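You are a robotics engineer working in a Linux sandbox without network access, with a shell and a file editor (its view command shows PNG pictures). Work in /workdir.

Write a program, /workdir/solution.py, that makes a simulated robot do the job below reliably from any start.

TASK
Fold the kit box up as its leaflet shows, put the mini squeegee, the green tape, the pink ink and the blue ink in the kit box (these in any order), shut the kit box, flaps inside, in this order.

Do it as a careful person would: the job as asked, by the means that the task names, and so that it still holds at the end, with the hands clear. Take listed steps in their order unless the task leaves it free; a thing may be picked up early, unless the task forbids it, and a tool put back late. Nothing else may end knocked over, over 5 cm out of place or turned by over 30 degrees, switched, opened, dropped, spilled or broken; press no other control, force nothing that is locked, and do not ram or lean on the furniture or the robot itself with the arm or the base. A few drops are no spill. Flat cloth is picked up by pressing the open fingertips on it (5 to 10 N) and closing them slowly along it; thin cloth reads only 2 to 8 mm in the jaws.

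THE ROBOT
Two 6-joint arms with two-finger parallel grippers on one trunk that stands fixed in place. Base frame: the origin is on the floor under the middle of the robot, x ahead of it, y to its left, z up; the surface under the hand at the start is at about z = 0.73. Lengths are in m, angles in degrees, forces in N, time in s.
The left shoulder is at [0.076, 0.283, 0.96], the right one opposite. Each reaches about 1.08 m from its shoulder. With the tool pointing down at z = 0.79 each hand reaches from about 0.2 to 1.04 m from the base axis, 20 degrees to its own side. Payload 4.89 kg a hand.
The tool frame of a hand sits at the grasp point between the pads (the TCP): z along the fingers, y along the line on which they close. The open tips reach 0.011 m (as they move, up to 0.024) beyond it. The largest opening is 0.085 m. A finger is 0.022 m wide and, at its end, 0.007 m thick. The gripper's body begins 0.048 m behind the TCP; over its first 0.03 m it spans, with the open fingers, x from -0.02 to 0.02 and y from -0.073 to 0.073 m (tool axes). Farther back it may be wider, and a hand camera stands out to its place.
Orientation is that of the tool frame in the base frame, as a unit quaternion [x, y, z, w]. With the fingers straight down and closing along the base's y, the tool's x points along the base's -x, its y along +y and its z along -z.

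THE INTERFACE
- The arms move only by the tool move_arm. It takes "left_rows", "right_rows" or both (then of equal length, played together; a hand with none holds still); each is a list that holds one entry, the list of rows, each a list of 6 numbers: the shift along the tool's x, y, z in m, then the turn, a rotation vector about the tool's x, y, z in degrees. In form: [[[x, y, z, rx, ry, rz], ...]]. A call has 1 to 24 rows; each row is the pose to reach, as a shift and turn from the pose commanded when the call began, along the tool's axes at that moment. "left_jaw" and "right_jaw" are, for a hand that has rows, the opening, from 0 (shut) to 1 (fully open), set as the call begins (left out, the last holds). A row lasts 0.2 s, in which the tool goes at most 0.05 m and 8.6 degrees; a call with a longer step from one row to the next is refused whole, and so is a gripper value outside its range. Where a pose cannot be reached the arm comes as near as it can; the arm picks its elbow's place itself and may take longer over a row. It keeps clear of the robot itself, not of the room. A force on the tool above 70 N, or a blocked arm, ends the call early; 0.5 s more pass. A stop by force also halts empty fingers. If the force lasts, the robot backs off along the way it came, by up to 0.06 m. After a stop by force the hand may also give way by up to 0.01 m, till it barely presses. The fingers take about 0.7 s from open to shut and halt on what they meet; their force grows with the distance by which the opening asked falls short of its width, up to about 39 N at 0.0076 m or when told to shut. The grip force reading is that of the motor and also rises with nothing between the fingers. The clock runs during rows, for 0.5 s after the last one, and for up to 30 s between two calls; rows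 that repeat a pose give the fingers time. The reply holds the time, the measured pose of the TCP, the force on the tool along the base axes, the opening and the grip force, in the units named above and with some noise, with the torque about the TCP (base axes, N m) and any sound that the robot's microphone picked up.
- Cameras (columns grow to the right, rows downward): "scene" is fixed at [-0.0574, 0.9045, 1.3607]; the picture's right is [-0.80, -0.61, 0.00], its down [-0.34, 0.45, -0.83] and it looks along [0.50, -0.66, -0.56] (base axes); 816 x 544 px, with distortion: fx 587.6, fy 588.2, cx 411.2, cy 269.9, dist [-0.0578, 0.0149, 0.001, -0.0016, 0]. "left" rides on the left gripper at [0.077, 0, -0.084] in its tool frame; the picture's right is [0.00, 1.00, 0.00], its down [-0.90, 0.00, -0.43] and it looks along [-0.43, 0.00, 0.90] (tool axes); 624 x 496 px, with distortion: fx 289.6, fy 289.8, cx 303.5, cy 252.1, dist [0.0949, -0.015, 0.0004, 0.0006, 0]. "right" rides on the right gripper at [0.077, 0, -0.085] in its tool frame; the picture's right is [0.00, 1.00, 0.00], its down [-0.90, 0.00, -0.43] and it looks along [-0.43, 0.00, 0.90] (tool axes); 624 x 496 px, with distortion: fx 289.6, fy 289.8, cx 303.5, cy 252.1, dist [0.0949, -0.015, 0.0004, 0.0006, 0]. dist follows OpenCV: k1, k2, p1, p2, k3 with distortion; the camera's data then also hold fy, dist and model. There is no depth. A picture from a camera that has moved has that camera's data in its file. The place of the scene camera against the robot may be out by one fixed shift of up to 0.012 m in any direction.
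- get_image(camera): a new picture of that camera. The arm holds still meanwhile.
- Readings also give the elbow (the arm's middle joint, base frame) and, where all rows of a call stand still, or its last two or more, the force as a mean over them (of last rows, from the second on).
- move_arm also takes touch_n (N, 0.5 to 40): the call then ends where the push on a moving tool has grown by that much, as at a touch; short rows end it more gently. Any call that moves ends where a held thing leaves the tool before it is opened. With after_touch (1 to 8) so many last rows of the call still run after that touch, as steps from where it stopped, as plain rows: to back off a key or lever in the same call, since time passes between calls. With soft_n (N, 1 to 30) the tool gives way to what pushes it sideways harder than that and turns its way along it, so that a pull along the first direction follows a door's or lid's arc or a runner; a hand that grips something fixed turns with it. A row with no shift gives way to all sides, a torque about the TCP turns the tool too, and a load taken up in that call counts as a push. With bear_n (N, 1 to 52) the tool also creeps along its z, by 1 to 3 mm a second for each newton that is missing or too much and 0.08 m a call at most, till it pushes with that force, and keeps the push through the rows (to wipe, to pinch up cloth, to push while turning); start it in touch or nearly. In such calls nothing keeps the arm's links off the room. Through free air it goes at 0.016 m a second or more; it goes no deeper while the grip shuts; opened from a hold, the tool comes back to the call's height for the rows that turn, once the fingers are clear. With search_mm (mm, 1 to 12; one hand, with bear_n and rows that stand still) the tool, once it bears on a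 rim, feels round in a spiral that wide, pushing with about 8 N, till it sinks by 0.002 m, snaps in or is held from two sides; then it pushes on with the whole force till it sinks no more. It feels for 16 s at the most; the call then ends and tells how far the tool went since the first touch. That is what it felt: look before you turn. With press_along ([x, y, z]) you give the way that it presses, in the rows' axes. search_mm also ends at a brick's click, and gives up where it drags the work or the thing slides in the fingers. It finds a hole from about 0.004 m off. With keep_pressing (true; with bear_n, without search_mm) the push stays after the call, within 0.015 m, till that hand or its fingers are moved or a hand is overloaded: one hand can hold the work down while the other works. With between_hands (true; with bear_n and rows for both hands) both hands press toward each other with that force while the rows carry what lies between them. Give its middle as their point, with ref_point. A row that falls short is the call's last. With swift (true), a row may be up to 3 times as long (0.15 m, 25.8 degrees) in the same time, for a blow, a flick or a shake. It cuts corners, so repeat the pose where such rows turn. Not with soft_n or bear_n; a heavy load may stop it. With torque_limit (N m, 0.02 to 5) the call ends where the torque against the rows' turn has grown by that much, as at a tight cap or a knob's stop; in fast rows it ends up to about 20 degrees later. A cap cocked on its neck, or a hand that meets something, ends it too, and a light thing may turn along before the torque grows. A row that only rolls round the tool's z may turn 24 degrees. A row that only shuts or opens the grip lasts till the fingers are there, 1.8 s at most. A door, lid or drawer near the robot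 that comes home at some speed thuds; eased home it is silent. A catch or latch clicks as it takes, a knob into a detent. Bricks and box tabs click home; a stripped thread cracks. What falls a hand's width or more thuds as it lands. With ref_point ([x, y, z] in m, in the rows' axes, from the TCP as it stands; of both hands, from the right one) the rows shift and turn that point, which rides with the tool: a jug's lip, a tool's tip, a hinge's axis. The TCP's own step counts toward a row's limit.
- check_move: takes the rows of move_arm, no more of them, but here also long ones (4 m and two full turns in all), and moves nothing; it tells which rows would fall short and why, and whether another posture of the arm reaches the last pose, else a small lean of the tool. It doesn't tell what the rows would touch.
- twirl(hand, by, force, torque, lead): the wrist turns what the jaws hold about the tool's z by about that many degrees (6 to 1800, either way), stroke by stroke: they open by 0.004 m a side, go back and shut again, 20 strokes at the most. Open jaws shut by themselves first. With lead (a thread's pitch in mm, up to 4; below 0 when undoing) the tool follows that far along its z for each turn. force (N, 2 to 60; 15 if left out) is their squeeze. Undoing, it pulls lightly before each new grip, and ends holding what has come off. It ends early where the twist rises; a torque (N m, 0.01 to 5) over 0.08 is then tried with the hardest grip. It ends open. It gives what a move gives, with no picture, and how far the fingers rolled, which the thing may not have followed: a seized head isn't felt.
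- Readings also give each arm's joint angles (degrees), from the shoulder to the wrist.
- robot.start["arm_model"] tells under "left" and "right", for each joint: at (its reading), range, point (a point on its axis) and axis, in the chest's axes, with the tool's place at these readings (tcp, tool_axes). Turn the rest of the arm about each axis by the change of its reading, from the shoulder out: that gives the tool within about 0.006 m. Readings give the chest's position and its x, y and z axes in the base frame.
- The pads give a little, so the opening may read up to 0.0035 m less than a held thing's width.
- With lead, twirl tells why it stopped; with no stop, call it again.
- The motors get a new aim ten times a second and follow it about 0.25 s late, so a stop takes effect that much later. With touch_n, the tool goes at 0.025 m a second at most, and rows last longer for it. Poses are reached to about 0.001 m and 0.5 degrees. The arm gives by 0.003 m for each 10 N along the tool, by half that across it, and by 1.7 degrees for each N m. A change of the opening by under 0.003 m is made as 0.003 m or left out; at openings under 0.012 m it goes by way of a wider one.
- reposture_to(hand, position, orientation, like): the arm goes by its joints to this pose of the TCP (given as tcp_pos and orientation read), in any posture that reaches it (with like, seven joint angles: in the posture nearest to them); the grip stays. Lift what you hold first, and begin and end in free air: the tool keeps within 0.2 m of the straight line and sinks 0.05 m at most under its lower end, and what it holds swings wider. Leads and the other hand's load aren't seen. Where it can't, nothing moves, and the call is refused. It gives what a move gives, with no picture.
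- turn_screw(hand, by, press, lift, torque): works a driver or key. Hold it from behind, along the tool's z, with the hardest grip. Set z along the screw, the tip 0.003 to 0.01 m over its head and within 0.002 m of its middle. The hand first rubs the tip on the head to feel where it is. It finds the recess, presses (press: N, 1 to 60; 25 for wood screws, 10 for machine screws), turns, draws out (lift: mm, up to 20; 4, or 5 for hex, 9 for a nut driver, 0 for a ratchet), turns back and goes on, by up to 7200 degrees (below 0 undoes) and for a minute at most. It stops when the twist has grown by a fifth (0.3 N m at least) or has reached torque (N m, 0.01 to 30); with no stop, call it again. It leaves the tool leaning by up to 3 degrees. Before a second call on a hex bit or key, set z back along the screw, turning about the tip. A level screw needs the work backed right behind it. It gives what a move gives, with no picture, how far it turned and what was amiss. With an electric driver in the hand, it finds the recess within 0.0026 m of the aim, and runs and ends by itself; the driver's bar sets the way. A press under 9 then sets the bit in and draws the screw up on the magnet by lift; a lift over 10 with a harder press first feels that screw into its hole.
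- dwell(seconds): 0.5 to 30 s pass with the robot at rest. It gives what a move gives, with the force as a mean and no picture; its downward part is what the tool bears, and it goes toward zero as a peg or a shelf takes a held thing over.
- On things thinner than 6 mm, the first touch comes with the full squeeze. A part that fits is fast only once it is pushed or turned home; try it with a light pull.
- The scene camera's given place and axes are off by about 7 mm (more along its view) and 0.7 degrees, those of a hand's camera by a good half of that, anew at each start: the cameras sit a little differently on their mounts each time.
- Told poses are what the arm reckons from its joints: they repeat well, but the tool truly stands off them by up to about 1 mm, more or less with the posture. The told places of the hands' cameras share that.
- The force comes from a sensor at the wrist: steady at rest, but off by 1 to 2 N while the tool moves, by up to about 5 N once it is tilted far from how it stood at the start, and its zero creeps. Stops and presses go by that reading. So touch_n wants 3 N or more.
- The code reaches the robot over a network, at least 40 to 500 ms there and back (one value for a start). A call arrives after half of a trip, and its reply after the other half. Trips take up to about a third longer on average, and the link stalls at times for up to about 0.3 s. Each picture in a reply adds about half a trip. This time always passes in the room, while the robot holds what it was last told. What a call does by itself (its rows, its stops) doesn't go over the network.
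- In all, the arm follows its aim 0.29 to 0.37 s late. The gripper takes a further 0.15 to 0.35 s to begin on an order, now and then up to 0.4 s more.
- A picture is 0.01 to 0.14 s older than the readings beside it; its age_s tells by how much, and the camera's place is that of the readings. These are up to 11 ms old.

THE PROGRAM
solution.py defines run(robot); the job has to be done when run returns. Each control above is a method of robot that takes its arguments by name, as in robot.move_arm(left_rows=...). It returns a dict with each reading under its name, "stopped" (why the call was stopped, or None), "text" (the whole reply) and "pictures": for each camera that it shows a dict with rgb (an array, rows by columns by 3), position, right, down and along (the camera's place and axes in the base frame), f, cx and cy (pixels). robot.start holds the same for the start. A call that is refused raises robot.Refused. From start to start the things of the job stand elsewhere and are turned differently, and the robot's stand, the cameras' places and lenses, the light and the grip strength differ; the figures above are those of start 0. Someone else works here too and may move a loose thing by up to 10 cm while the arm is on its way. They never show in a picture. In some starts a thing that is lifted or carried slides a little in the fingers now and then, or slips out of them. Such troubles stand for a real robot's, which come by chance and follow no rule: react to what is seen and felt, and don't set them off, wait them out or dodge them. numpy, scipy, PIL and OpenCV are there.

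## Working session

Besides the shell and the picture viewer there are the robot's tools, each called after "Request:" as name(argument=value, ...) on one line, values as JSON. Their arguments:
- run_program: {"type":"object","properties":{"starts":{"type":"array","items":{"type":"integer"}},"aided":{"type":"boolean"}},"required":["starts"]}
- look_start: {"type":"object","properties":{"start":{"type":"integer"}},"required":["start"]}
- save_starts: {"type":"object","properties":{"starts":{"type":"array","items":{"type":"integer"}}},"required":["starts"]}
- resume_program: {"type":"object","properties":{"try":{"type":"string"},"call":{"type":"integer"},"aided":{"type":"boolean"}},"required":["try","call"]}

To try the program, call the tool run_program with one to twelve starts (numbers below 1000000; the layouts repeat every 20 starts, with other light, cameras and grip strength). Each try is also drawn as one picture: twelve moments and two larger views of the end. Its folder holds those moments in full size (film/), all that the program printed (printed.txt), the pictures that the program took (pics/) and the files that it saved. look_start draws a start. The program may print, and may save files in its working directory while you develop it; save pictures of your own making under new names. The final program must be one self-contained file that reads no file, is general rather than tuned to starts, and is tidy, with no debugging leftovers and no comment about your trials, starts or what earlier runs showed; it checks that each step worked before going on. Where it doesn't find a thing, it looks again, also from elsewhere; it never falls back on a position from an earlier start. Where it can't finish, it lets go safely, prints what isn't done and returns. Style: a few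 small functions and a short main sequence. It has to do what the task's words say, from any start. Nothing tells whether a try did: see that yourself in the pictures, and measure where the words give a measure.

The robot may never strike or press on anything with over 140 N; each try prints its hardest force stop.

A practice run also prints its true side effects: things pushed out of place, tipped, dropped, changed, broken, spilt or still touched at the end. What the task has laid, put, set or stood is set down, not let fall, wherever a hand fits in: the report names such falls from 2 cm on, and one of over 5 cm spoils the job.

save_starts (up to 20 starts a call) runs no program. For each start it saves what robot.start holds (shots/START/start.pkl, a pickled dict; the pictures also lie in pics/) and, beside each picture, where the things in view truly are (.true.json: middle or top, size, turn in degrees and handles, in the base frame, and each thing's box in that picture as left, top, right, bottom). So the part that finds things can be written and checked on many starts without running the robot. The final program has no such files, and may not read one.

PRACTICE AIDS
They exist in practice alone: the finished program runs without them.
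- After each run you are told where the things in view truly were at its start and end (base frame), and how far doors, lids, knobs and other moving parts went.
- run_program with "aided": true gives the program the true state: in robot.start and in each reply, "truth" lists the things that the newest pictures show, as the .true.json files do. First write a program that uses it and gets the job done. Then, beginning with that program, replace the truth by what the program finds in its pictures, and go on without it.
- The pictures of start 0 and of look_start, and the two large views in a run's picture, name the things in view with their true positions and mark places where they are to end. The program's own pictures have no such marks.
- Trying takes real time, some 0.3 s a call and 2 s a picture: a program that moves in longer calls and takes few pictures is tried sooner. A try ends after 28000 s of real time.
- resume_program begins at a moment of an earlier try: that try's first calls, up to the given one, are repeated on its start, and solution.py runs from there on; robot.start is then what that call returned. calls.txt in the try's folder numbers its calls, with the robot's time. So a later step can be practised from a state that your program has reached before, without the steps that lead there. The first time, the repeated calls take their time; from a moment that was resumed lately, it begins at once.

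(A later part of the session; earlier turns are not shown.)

View /tmp/m0.png

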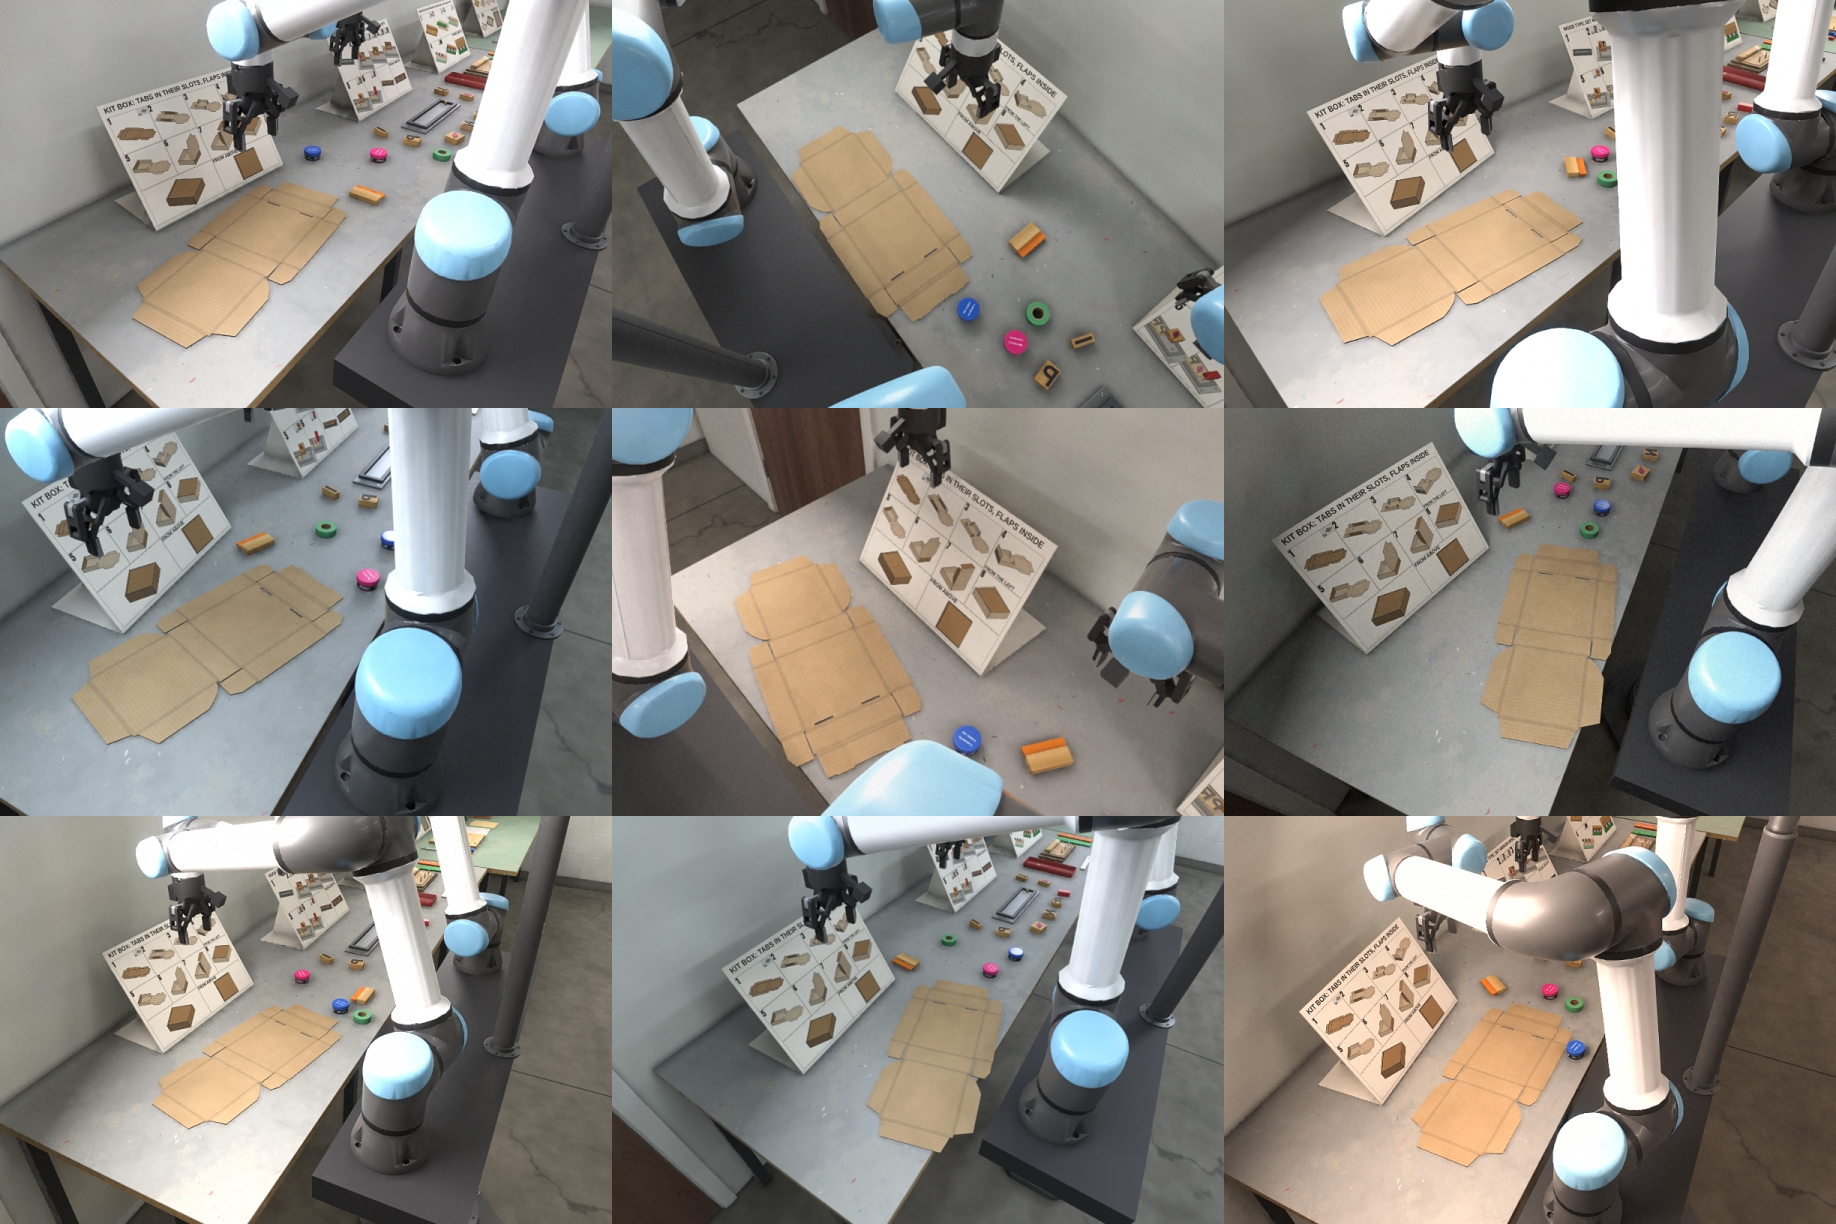

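View /tmp/m1.png

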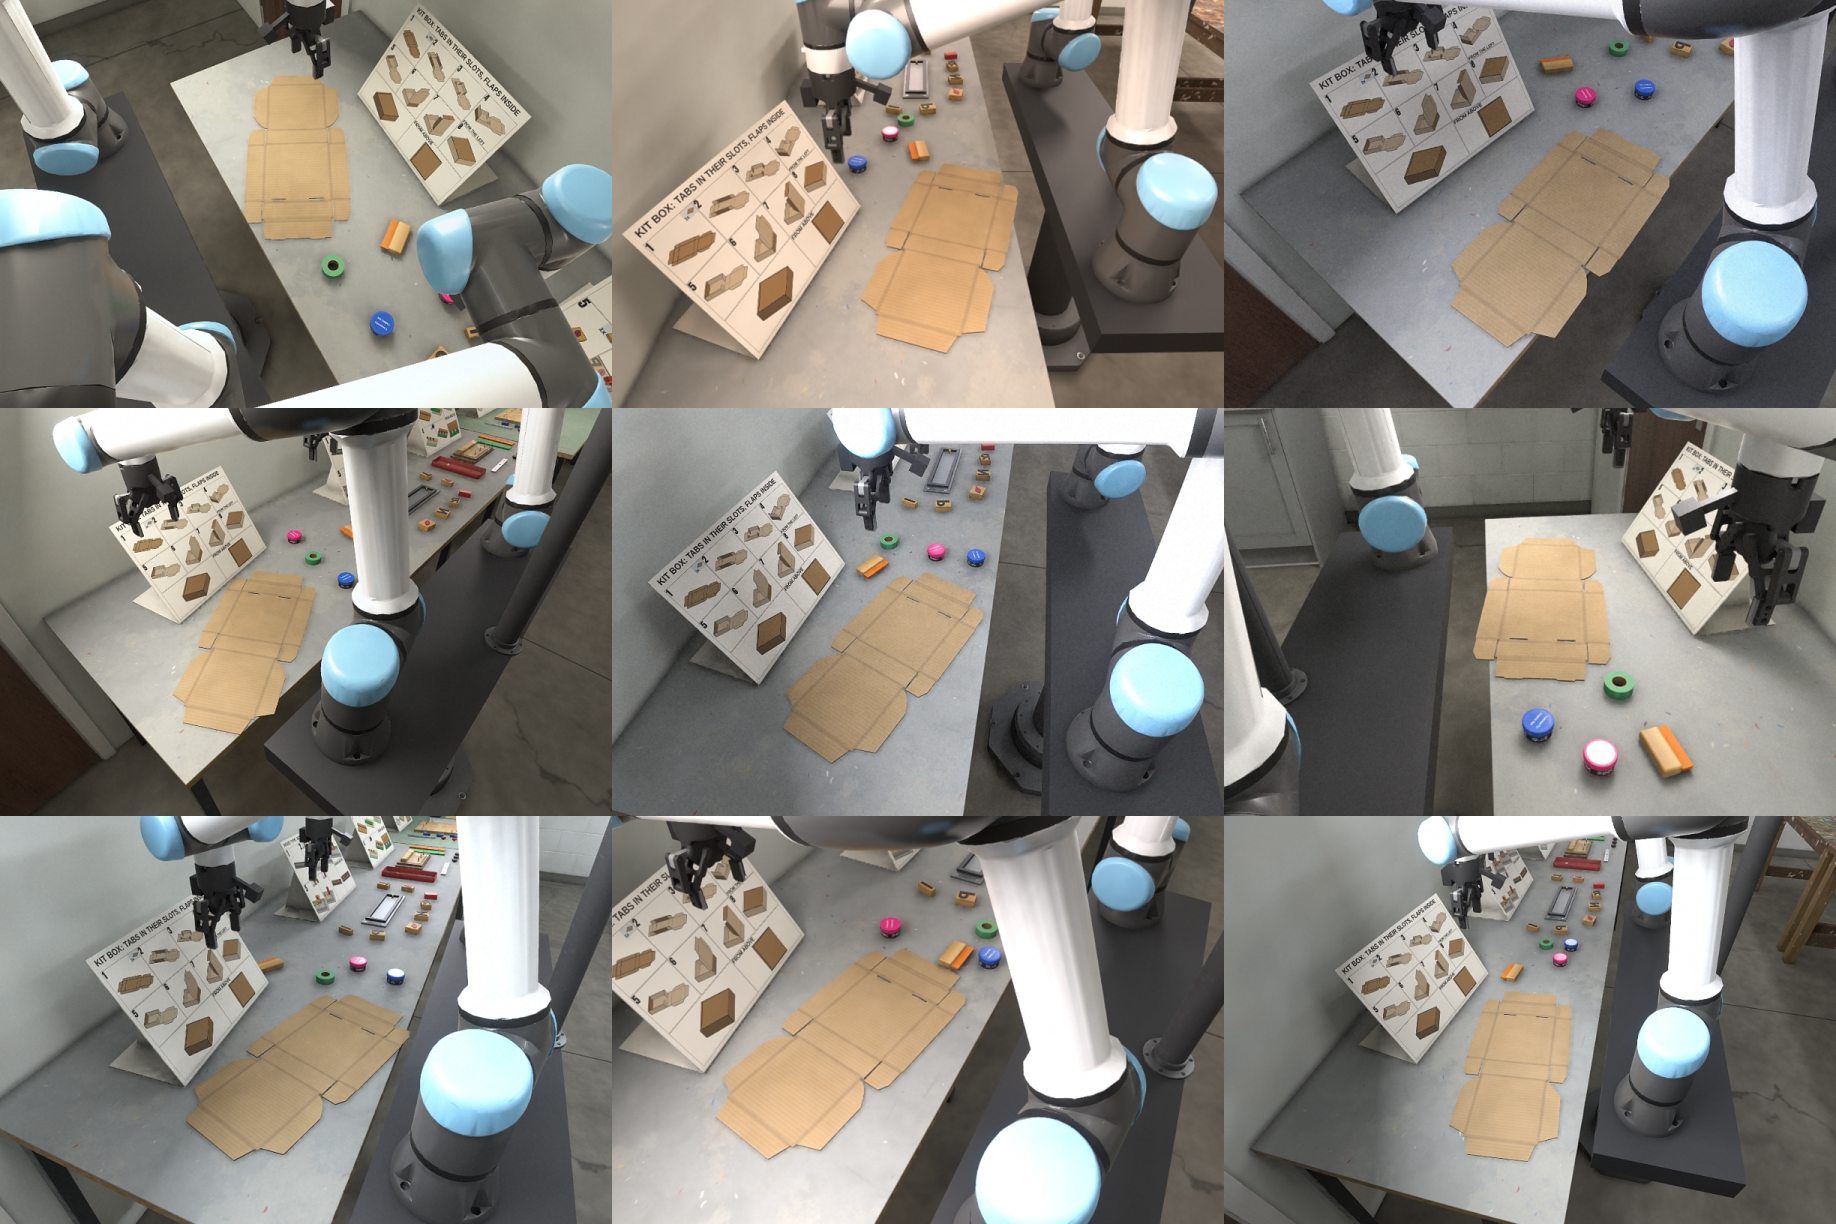

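```bash
cd /workdir; python3 -c "import mujoco; print(mujoco.__version__)"; python3 -c "
import importlib.metadata as m
print(sorted(d.name for d in m.distributions()))"
mkdir -p dev; cat > solution.py <<'EOF'
import numpy as np, cv2, pickle
from scipy.spatial.transform import Rotation as Rot

def pose(r,h):
    return np.array(r[h+'_tcp_pos']), Rot.from_quat(r[h+'_orientation']).as_matrix()

def goto(robot,st,h,p,R,jaw=None):
    p0,R0=pose(st['r'],h)
    d=R0.T@(np.array(p)-p0); rv=Rot.from_matrix(R0.T@R).as_rotvec(degrees=True)
    n=int(max(np.linalg.norm(d)/0.04,np.linalg.norm(rv)/8,1))+1
    rows=[list(map(float,np.r_[d,rv]*(i+1)/n)) for i in range(n)]
    kw={h+'_rows':[rows]}
    if jaw is not None: kw[h+'_jaw']=jaw
    st['r']=robot.move_arm(**kw)
    print(st['r']['text']); print(list(st['r'].keys()), list(st['r'].get('pictures',{}).keys()))

DOWN=np.diag([-1.,1,-1])
def run(robot):
    st={'r':robot.start}
    print(dir(robot))
    for t in robot.start['truth']: print(t)
    Ry=lambda a:Rot.from_euler('y',a,degrees=True).as_matrix()
    k=0
    for p,a in [((0.56,0.25,0.95),-35),((0.58,0.35,0.95),-35),((0.58,0.25,0.95),-35),((0.58,0.15,0.95),-35),((0.565,0.33,0.88),-35),((0.565,0.17,0.88),-35)]:
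        goto(robot,st,'left',p,Ry(a)@DOWN)
        im=robot.get_image(camera='left')
        print(im.keys())
    for p in [(0.32,0.1,0.95),(0.32,0.35,0.95),(0.32,-0.03,0.85),(0.32,0.1,0.85),(0.32,0.23,0.85),(0.32,0.36,0.85)]:
        goto(robot,st,'left',p,Ry(20)@DOWN)
        im=robot.get_image(camera='left')
    print(im)
EOF
```

```text
3.10.0
['PyOpenGL', 'absl-py', 'etils', 'fsspec', 'glfw', 'importlib_resources', 'mujoco', 'numpy', 'opencv-python-headless', 'pillow', 'scipy', 'typing_extensions', 'zipp']
```

Request:
run_program(starts=[1], aided=true)

```text
start 1: the program ran to its end; ended at 28 s after 24 calls; force stops 0; side effects: none; picture: runs/002_start1/film.png
truly, at the start (base frame, m): kit box middle [0.319, 0.099, 0.731], turned -1.0 degrees; mini squeegee middle [0.568, -0.101, 0.739], turned 3.0 degrees; kit box inside top [0.319, 0.101, 0.733], turned -1.0 degrees; green tape middle [0.467, -0.246, 0.739], turned -12.0 degrees; pink ink middle [0.384, -0.263, 0.744], turned -50.0 degrees; blue ink middle [0.348, -0.146, 0.744], turned -158.0 degrees; box leaflet middle [0.683, 0.251, 0.863], turned -87.0 degrees; letter i block middle [0.505, -0.35, 0.742], turned -110.0 degrees; type leaflet middle [0.714, -0.61, 0.863], turned -90.0 degrees; kit box right side middle [0.43, 0.097, 0.731], turned to 0.0 degrees (shut 90.0, open 0.0); kit box right back ear middle [0.431, 0.213, 0.731], turned to 0.0 degrees (shut 90.0, open 0.0); letter p block middle [0.395, -0.355, 0.742], turned -78.0 degrees; kit box right front ear middle [0.428, -0.02, 0.731], turned to -0.0 degrees (shut 90.0, open 0.0); kit box right lid wing middle [0.423, 0.327, 0.731], turned to 0.0 degrees (shut 90.0, open 0.0); kit box back wall middle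 [0.321, 0.215, 0.731], turned to -0.0 degrees (shut 90.0, open 0.0); kit box front wall middle [0.317, -0.017, 0.731], turned to -0.0 degrees (shut 90.0, open 0.0)
truly, at the end (base frame, m): kit box middle [0.319, 0.099, 0.731], turned -1.0 degrees; mini squeegee middle [0.568, -0.101, 0.739], turned 3.0 degrees; kit box inside top [0.319, 0.101, 0.733], turned -1.0 degrees; green tape middle [0.467, -0.246, 0.739], turned -12.0 degrees; pink ink middle [0.384, -0.263, 0.744], turned -50.0 degrees; blue ink middle [0.348, -0.146, 0.744], turned -158.0 degrees; kit box lid middle [0.322, 0.325, 0.731], turned to 0.0 degrees (shut 90.0, open 0.0); kit box lid flap middle [0.324, 0.431, 0.731], turned to 0.0 degrees (shut 90.0, open 0.0); kit box left lid wing middle [0.222, 0.33, 0.731], turned to 0.0 degrees (shut 90.0, open 0.0); kit box right lid wing middle [0.423, 0.327, 0.731], turned to 0.0 degrees (shut 90.0, open 0.0); kit box back wall middle [0.321, 0.215, 0.731], turned to -0.0 degrees (shut 90.0, open 0.0); kit box left back ear middle [0.21, 0.216, 0.731], turned to 0.0 degrees (shut 90.0, open 0.0); kit box right back ear middle [0.431, 0.213, 0.731], turned to 0.0 degrees (shut 90.0, open 0.0); kit box left side middle [0.208, 0.101, 0.731], turned to 0.0 degrees (shut 90.0, open 0.0); kit box right side middle [0.43, 0.097, 0.731], turned to 0.0 degrees (shut 90.0, open 0.0); letter i block middle [0.505, -0.35, 0.742], turned -110.0 degrees
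truly, parts that move: kit box right side turns from 90 (shut) to 0 (open) degrees: 0 at the start, 0 to 0 on the way, 0 at the end; kit box right back ear turns from 90 (shut) to 0 (open) degrees: 0 at the start, 0 to 0 on the way, 0 at the end; kit box right front ear turns from 90 (shut) to 0 (open) degrees: -0 at the start, -0 to -0 on the way, -0 at the end; kit box right lid wing turns from 90 (shut) to 0 (open) degrees: 0 at the start, 0 to 0 on the way, 0 at the end; kit box back wall turns from 90 (shut) to 0 (open) degrees: -0 at the start, -0 to -0 on the way, -0 at the end; kit box front wall turns from 90 (shut) to 0 (open) degrees: -0 at the start, -0 to -0 on the way, -0 at the end; kit box lid turns from 90 (shut) to 0 (open) degrees: 0 at the start, 0 to 0 on the way, 0 at the end; kit box lid flap turns from 90 (shut) to 0 (open) degrees: 0 at the start, 0 to 0 on the way, 0 at the end
: [-0.01, -1.0, 0.0], 'pivot': [0.404, 0.324, 0.731], 'now': 0.0, 'shut_open': [90.0, 0.0]}, {'name': 'kit box back wall', 'centre': [0.321, 0.215, 0.731], 'moves': 'turns', 'axis': [1.0, -0.01, 0.0], 'pivot': [0.32, 0.191, 0.731], 'now': -0.0, 'shut_open': [90.0, 0.0]}, {'name': 'kit box left back ear', 'centre': [0.21, 0.216, 0.731], 'handles': [[0.22, 0.236, 0.731]], 'moves': 'turns', 'axis': [1.0, -0.01, 0.0], 'pivot': [0.209, 0.189, 0.731], 'now': 0.0, 'shut_open': [90.0, 0.0]}, {'name': 'kit box right back ear', 'centre': [0.431, 0.213, 0.731], 'handles': [[0.427, 0.233, 0.731]], 'moves': 'turns', 'axis': [1.0, -0.01, 0.0], 'pivot': [0.432, 0.186, 0.731], 'now': 0.0, 'shut_open': [90.0, 0.0]}, {'name': 'kit box left side', 'centre': [0.208, 0.101, 0.731], 'moves': 'turns', 'axis': [0.01, 1.0, 0.0], 'pivot': [0.233, 0.1, 0.731], 'now': 0.0, 'shut_open': [90.0, 0.0]},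 {'name': 'kit box right side', 'centre': [0.43, 0.097, 0.731], 'moves': 'turns', 'axis': [-0.01, -1.0, 0.0], 'pivot': [0.406, 0.098, 0.731], 'now': 0.0, 'shut_open': [90.0, 0.0]}, {'name': 'letter i block', 'centre': [0.505, -0.35, 0.742], 'size': [0.019, 0.05, 0.023], 'yaw': -110.0, 'tilt': 0, 'foot_top_z': [0.73, 0.753]}], 'pictures': {'left': {'position': array([0.2775, 0.3602, 0.9556]), 'right': array([1.8e-03, 1.0e+00, 1.0e-04]), 'down': array([ 0.9959, -0.0017,  0.0909]), 'along': array([ 0.0909, -0.    , -0.9959]), 'f': 289.6, 'cx': 303.5, 'cy': 252.1, 'fy': 289.8, 'dist': array([ 0.0949, -0.015 ,  0.0004,  0.0006,  0.    ]), 'model': 'radial', 'age_s': 0.048, 'rgb': array([[[23, 19, 18],
        [23, 20, 18],
        [23, 21, 19],
        ...,
        [35, 34, 33],
        [34, 34, 32],
        [35, 34, 33]],

       [[24, 20, 18],
        [23, 20, 17],
        [24, 20, 18],
        ...,
        [35, 35, 34],
        [36, 35, 35],
        [36, 34, 34]],

       [[24, 21, 18],
        [23, 20, 17],
        [24, 21, 18],
        ...,
        [35, 34, 34],
        [35, 35, 34],
        [36, 34, 34]],

       ...,

       [[10, 10,  8],
        [ 8,  8,  8],
        [ 8,  8,  7],
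        ...,
        [23, 21, 20],
        [23, 22, 21],
        [21, 20, 19]],

       [[ 7,  7,  7],
        [ 7,  6,  7],
        [ 7,  6,  6],
        ...,
        [21, 20, 19],
        [20, 20, 19],
        [23, 22, 21]],

       [[ 7,  7,  6],
        [ 8,  8,  8],
        [ 9,  8,  7],
        ...,
        [18, 18, 17],
        [18, 18, 17],
        [22, 21, 19]]], shape=(496, 624, 3), dtype=uint8)}}}
```

```bash
cd /workdir; ls -R runs/002_start1 | head -80; cat runs/002_start1/calls.txt; cut -c1-600 runs/002_start1/printed.txt | head -90
```

```text
runs/002_start1:
calls.txt
film
film.png
pics
printed.txt
solution.py

runs/002_start1/film:
00_0s.png
01_0s.png
02_6s.png
03_6s.png
04_12s.png
05_12s.png
06_18s.png
07_18s.png
08_23s.png
09_23s.png
10_28s.png
11_28s.png

runs/002_start1/pics:
000_left.json
000_left.png
000_right.json
000_right.png
000_scene.json
000_scene.png
002_left.json
002_left.png
004_left.json
004_left.png
007_left.json
007_left.png
009_left.json
009_left.png
011_left.json
011_left.png
014_left.json
014_left.png
016_left.json
016_left.png
019_left.json
019_left.png
021_left.json
021_left.png
024_left.json
024_left.png
026_left.json
026_left.png
028_left.json
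028_left.png
1 1.8 s move_arm
2 2.1 s get_image
3 3.8 s move_arm
4 4.0 s get_image
5 5.7 s move_arm
6 5.9 s get_image
7 7.6 s move_arm
8 7.8 s get_image
9 9.9 s move_arm
10 10.2 s get_image
11 12.1 s move_arm
12 12.4 s get_image
13 14.9 s move_arm
14 15.2 s get_image
15 17.6 s move_arm
16 17.9 s get_image
17 20.9 s move_arm
18 21.2 s get_image
19 23.0 s move_arm
20 23.3 s get_image
21 25.3 s move_arm
22 25.6 s get_image
23 27.4 s move_arm
24 27.7 s get_image
['Refused', '__class__', '__delattr__', '__dict__', '__dir__', '__doc__', '__eq__', '__firstlineno__', '__format__', '__ge__', '__getattr__', '__getattribute__', '__getstate__', '__gt__', '__hash__', '__init__', '__init_subclass__', '__le__', '__lt__', '__module__', '__ne__', '__new__', '__reduce__', '__reduce_ex__', '__repr__', '__setattr__', '__sizeof__', '__static_attributes__', '__str__', '__subclasshook__', '__weakref__', '_answer', '_n', 'start']
{'name': 'kit box', 'centre': [0.319, 0.099, 0.731], 'size': [0.173, 0.183, 0.003], 'yaw': -1.0, 'tilt': 0, 'foot_top_z': [0.73, 0.733]}
{'name': 'mini squeegee', 'centre': [0.568, -0.101, 0.739], 'size': [0.08, 0.05, 0.018], 'yaw': 3.0, 'tilt': 0, 'foot_top_z': [0.73, 0.748]}
{'name': 'kit box inside', 'top': [0.319, 0.101, 0.733], 'size': [0.146, 0.146], 'yaw': -1.0}
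{'name': 'green tape', 'centre': [0.467, -0.246, 0.739], 'size': [0.052, 0.052, 0.019], 'yaw': -12.0, 'tilt': 0, 'foot_top_z': [0.73, 0.749]}
{'name': 'pink ink', 'centre': [0.384, -0.263, 0.744], 'size': [0.05, 0.05, 0.028], 'yaw': -50.0, 'tilt': 0, 'foot_top_z': [0.73, 0.758]}
{'name': 'blue ink', 'centre': [0.348, -0.146, 0.744], 'size': [0.05, 0.05, 0.028], 'yaw': -158.0, 'tilt': 0, 'foot_top_z': [0.73, 0.758]}
{'name': 'box leaflet', 'centre': [0.683, 0.251, 0.863], 'size': [0.42, 0.193, 0.265], 'yaw': -87.0, 'tilt': 0, 'foot_top_z': [0.73, 0.995]}
{'name': 'letter i block', 'centre': [0.505, -0.35, 0.742], 'size': [0.019, 0.05, 0.023], 'yaw': -110.0, 'tilt': 0, 'foot_top_z': [0.73, 0.753]}
{'name': 'type leaflet', 'centre': [0.714, -0.61, 0.863], 'size': [0.42, 0.193, 0.265], 'yaw': -90.0, 'tilt': 0, 'foot_top_z': [0.73, 0.995]}
{'name': 'kit box right side', 'centre': [0.43, 0.097, 0.731], 'moves': 'turns', 'axis': [-0.01, -1.0, 0.0], 'pivot': [0.406, 0.098, 0.731], 'now': 0.0, 'shut_open': [90.0, 0.0]}
{'name': 'kit box right back ear', 'centre': [0.431, 0.213, 0.731], 'handles': [[0.427, 0.233, 0.731]], 'moves': 'turns', 'axis': [1.0, -0.01, 0.0], 'pivot': [0.432, 0.186, 0.731], 'now': 0.0, 'shut_open': [90.0, 0.0]}
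{'name': 'letter p block', 'centre': [0.395, -0.355, 0.742], 'size': [0.034, 0.05, 0.023], 'yaw': -78.0, 'tilt': 0, 'foot_top_z': [0.73, 0.753]}
{'name': 'kit box right front ear', 'centre': [0.428, -0.02, 0.731], 'handles': [[0.423, -0.043, 0.731]], 'moves': 'turns', 'axis': [-1.0, 0.01, 0.0], 'pivot': [0.429, 0.009, 0.731], 'now': -0.0, 'shut_open': [90.0, 0.0]}
{'name': 'kit box right lid wing', 'centre': [0.423, 0.327, 0.731], 'handles': [[0.437, 0.338, 0.731]], 'moves': 'turns', 'axis': [-0.01, -1.0, 0.0], 'pivot': [0.404, 0.324, 0.731], 'now': 0.0, 'shut_open': [90.0, 0.0]}
{'name': 'kit box back wall', 'centre': [0.321, 0.215, 0.731], 'moves': 'turns', 'axis': [1.0, -0.01, 0.0], 'pivot': [0.32, 0.191, 0.731], 'now': -0.0, 'shut_open': [90.0, 0.0]}
{'name': 'kit box front wall', 'centre': [0.317, -0.017, 0.731], 'moves': 'turns', 'axis': [-1.0, 0.01, 0.0], 'pivot': [0.318, 0.007, 0.731], 'now': -0.0, 'shut_open': [90.0, 0.0]}
time_s: 1.8
left_tcp_pos: [0.5601, 0.2499, 0.9505]
left_orientation: [0.002, 0.954, -0.001, 0.301]
left_wrist_force: [1.2, 1.1, 0.4]
left_wrist_torque: [-0.12, 0.12, -0.08]
left_grip_width: 0.0853
left_grip_force: 0.0
left_joint angles: [5.5, 4.4, 0.0, 133.8, 173.1, 93.0, 4.3]
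left_elbow: [0.092, 0.4099, 1.3839]
right_tcp_pos: [0.565, -0.4232, 1.0604]
right_orientation: [0.0, 1.0, 0.0, 0.0]
right_wrist_force: [0.1, 0.8, -0.2]
right_wrist_torque: [-0.1, 0.03, 0.01]
right_grip_width: 0.0853
right_grip_force: 0.0
right_joint angles: [-15.8, 0.5, 0.0, 101.7, 102.2, 90.0, -15.8]
right_elbow: [0.0651, -0.4139, 1.385]
left joints allow a turn about the tool's z of: [180.0, -170.0]
chest position: [0.0001, 0.0, 0.9601]
chest axes: [[1.0, 0.0001, 0.0], [-0.0001, 1.0, 0.0], [0.0, 0.0, 1.0]]
['stopped', 'text', 'time_s', 'left_tcp_pos', 'left_orientation', 'left_wrist_force', 'left_wrist_torque', 'left_grip_width', 'left_grip_force', 'left_joint angles', 'left_elbow', 'right_tcp_pos', 'right_orientation', 'right_wrist_force', 'right_wrist_torque', 'right_grip_width', 'right_grip_force', 'right_joint angles', 'right_elbow', "left joints allow a turn about the tool's z of", 'chest position', 'chest axes', 'truth', 'pictures'] []
dict_keys(['stopped', 'text', 'taken', 'truth', 'pictures'])
time_s: 3.8
left_tcp_pos: [0.579, 0.3506, 0.9499]
left_orientation: [-0.002, 0.954, 0.0, 0.301]
left_wrist_force: [1.2, 0.4, 0.2]
left_wrist_torque: [-0.05, 0.1, -0.02]
left_grip_width: 0.0853
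left_grip_force: 0.1
left_joint angles: [-9.9, 2.7, 0.0, 135.7, 173.0, 84.4, -7.9]
left_elbow: [0.081, 0.417, 1.3851]
right_tcp_pos: [0.5651, -0.4232, 1.0604]
right_orientation: [0.0, 1.0, 0.0, 0.0]
right_wrist_force: [0.1, 0.7, -0.5]
right_wrist_torque: [-0.09, 0.01, 0.01]
right_grip_width: 0.0853
right_grip_force: 0.1
right_joint angles: [-15.8, 0.5, 0.0, 101.7, 102.2, 90.0, -15.8]
right_elbow: [0.0651, -0.4139, 1.385]
left joints allow a turn about the tool's z of: [160.0, -180.0]
chest position: [0.0001, 0.0001, 0.9601]
chest axes: [[1.0, 0.0, 0.0], [0.0, 1.0, 0.0], [0.0, 0.0, 1.0]]
['stopped', 'text', 'time_s', 'left_tcp_pos', 'left_orientation', 'left_wrist_force', 'left_wrist_torque', 'left_grip_width', 'left_grip_force', 'left_joint angles', 'left_elbow', 'right_tcp_pos', 'right_orientation', 'right_wrist_force', 'right_wrist_torque', 'right_grip_width', 'right_grip_force', 'right_joint angles', 'right_elbow', "left joints allow a turn about the tool's z of", 'chest position', 'chest axes', 'truth', 'pictures'] []
dict_keys(['stopped', 'text', 'taken', 'truth', 'pictures'])
time_s: 5.7
left_tcp_pos: [0.5801, 0.25, 0.9494]
left_orientation: [-0.003, 0.954, 0.002, 0.301]
left_wrist_force: [1.1, 1.0, -0.3]
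left_wrist_torque: [-0.11, 0.06, -0.07]
left_grip_width: 0.0853
left_grip_force: 0.0
left_joint angles: [5.5, 7.0, 0.0, 131.0, 172.8, 93.5, 4.7]
left_elbow: [0.1111, 0.408, 1.382]
right_tcp_pos: [0.5649, -0.4234, 1.0603]
right_orientation: [0.0, 1.0, 0.0, 0.0]
right_wrist_force: [0.0, 0.9, -0.1]
right_wrist_torque: [-0.12, 0.01, 0.01]
right_grip_width: 0.0853
right_grip_force: 0.0
right_joint angles: [-15.8, 0.5, 0.0, 101.7, 102.2, 90.0, -15.8]
right_elbow: [0.0651, -0.4139, 1.385]
left joints allow a turn about the tool's z of: [180.0, -170.0]
chest position: [0.0001, -0.0001, 0.9601]
chest axes: [[1.0, 0.0, 0.0], [0.0, 1.0, 0.0], [0.0, 0.0, 1.0]]
['stopped', 'text', 'time_s', 'left_tcp_pos', 'left_orientation', 'left_wrist_force', 'left_wrist_torque', 'left_grip_width', 'left_grip_force', 'left_joint angles', 'left_elbow', 'right_tcp_pos', 'right_orientation', 'right_wrist_force', 'right_wrist_torque', 'right_grip_width', 'right_grip_force', 'right_joint angles', 'right_elbow', "left joints allow a turn about the tool's z of", 'chest position', 'chest axes', 'truth', 'pictures'] []
dict_keys(['stopped', 'text', 'taken', 'truth', 'pictures'])
time_s: 7.6
left_tcp_pos: [0.5797, 0.1495, 0.9503]
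left_orientation: [0.001, 0.954, 0.001, 0.301]
left_wrist_force: [0.9, 0.9, 0.0]
left_wrist_torque: [-0.11, 0.06, -0.08]
left_grip_width: 0.0853
left_grip_force: 0.0
```

```bash
cd /workdir; python3 -c "
import cv2,numpy as np,glob
f=sorted(glob.glob('runs/002_start1/pics/0*_left.png'))[1:]
ims=[cv2.imread(x)[::-1,::-1] for x in f]
cv2.imwrite('/tmp/m0.png',np.vstack([np.hstack(ims[0:3]),np.hstack(ims[3:6])]))
cv2.imwrite('/tmp/m1.png',np.vstack([np.hstack(ims[6:9]),np.hstack(ims[9:12])]))
"
```

```text
(no output)
```

View /tmp/m0.png

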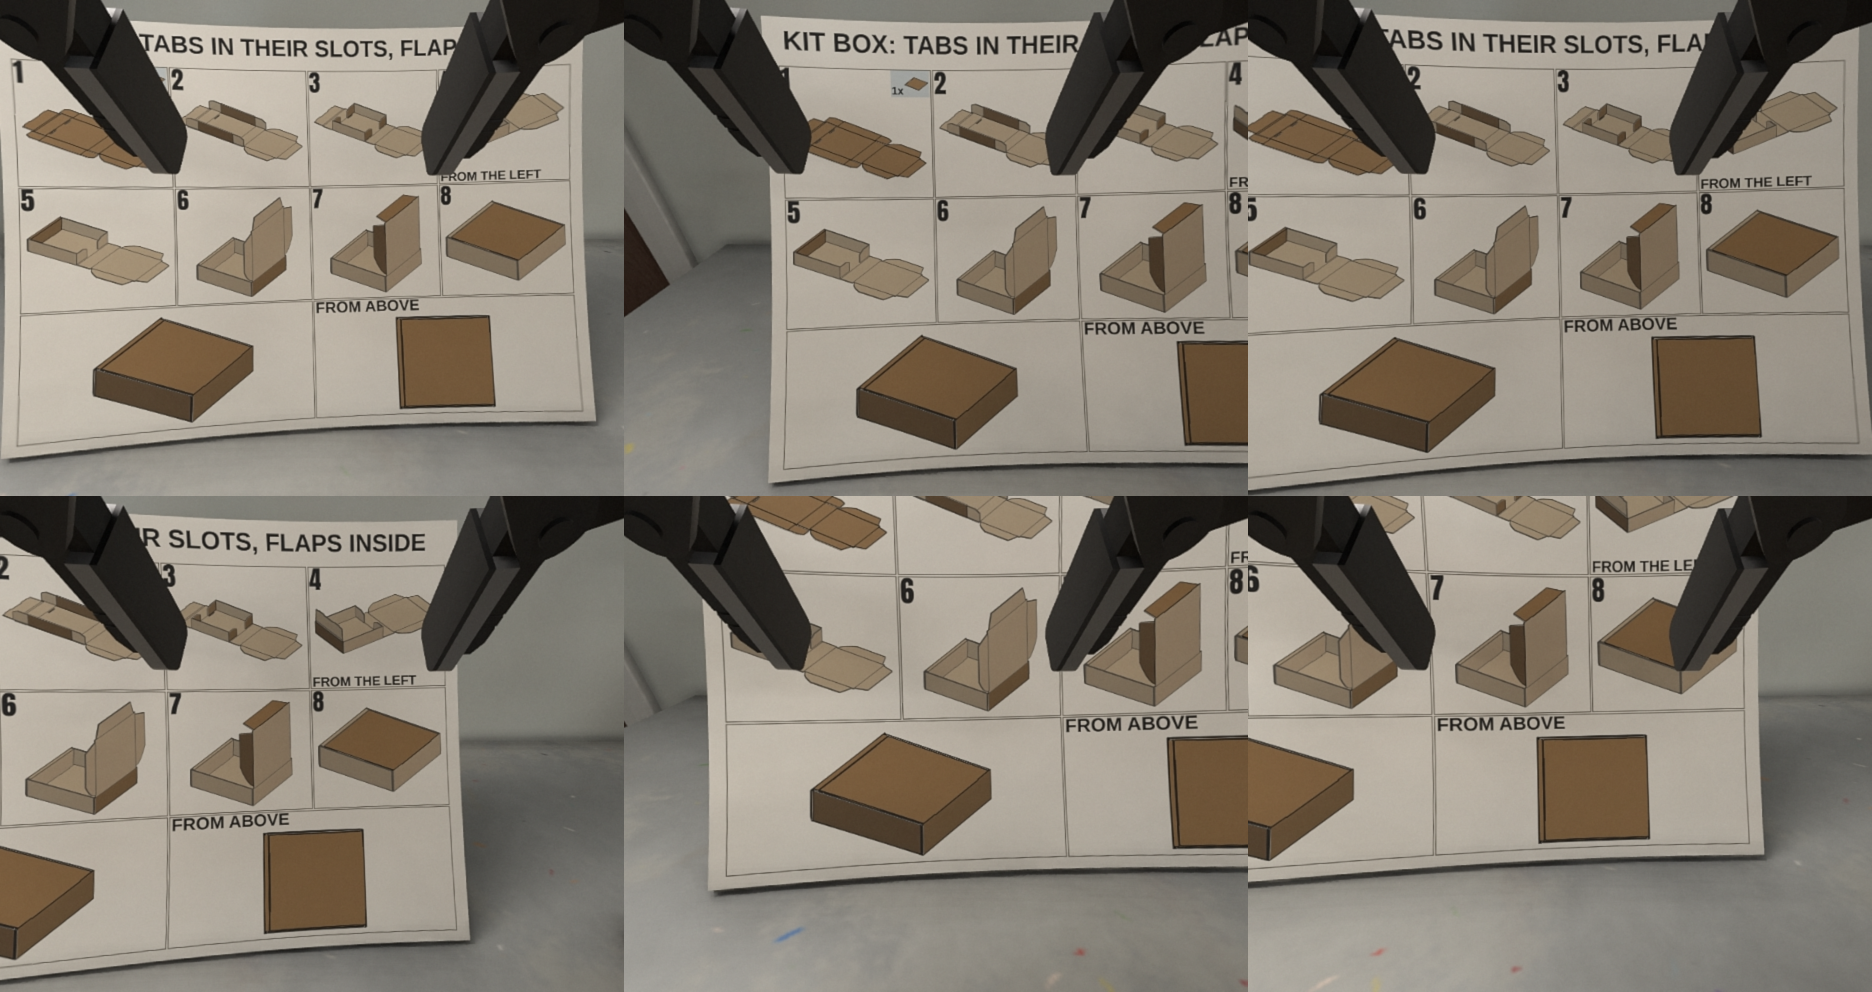

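View /tmp/m1.png

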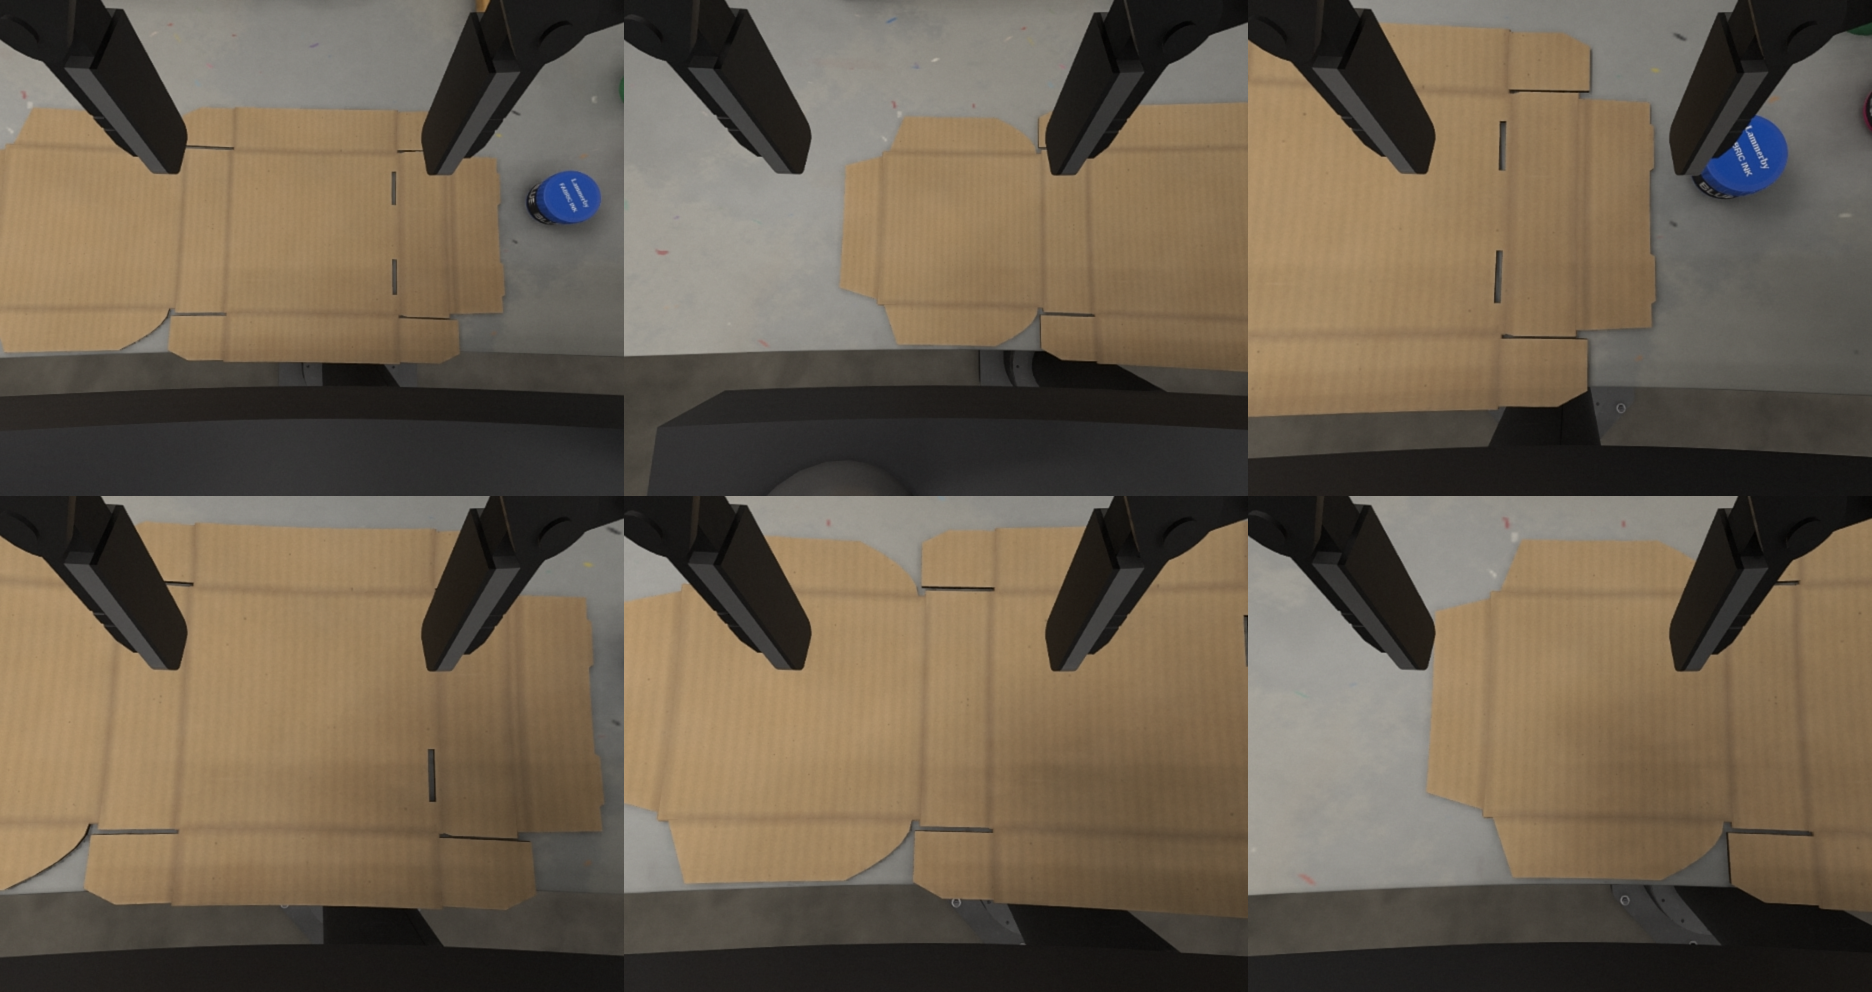

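```bash
cd /workdir; cat > dev/util.py <<'EOF'
import numpy as np, cv2, json
def load(path):
    c=json.load(open(path[:-4]+'.json')); c={k:(np.array(v) if isinstance(v,list) else v) for k,v in c.items()}
    c['rgb']=cv2.imread(path)[:,:,::-1].copy(); return c
def project(c,P):
    P=np.asarray(P,float); d=P-c['position']
    z=d@c['along']; x=d@c['right']/z; y=d@c['down']/z
    k1,k2,p1,p2,k3=c['dist']; r2=x*x+y*y; s=1+k1*r2+k2*r2*r2+k3*r2**3
    xd=x*s+2*p1*x*y+p2*(r2+2*x*x); yd=y*s+p1*(r2+2*y*y)+2*p2*x*y
    uv=np.stack([c['f']*xd+c['cx'],c['fy']*yd+c['cy']],-1)
    uv[(z<=0)|(r2>2.5)]=-1e4
    return uv
def ortho(c,o,yaw,xr,yr,z,res):
    # rows: box y (descending), cols: box x
    X,Y=np.meshgrid(np.arange(xr[0],xr[1],res),np.arange(yr[1],yr[0],-res))
    a=np.radians(yaw);P=np.stack([o[0]+X*np.cos(a)-Y*np.sin(a),o[1]+X*np.sin(a)+Y*np.cos(a),X*0+z],-1)
    uv=project(c,P).astype(np.float32)
    return cv2.remap(c['rgb'],uv[...,0],uv[...,1],cv2.INTER_CUBIC)
EOF
python3 -c "
import sys; sys.path.insert(0,'dev')
from util import *
import glob
f=sorted(glob.glob('runs/002_start1/pics/0*_left.png'))[1:]
res=0.00025
def grid(im,xr,yr):
    im=im[:,:,::-1].copy()
    for x in np.arange(-140,141,10):
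        u=int(round((x/1000-xr[0])/res)); cv2.line(im,(u,0),(u,im.shape[0]),(255,0,0) if x%50==0 else (200,160,120),1) if x%50==0 else cv2.line(im,(u,0),(u,12),(0,0,255),1)
        cv2.putText(im,str(x),(u-12,24),0,0.35,(0,0,255))
    for y in np.arange(-220,381,10):
        v=int(round((yr[1]-y/1000)/res)); cv2.line(im,(0,v),(im.shape[1] if y%50==0 else 12,v),(255,0,0),1)
        cv2.putText(im,str(y),(14,v+4),0,0.35,(0,0,255))
    return im
xr=(-0.15,0.15)
for k,(i,yr) in enumerate([(8,(-0.21,-0.03)),(10,(0.05,0.23)),(11,(0.19,0.37))]):
    im=ortho(load(f[i]),(0.319,0.099),-1.2,xr,yr,0.733,res)
    cv2.imwrite(f'/tmp/o{k}.png',grid(im,xr,yr))
cv2.imwrite('/tmp/m0.png',np.vstack([cv2.imread(f'/tmp/o{k}.png') for k in (2,1,0)]))
"
```

```text
(no output)
```

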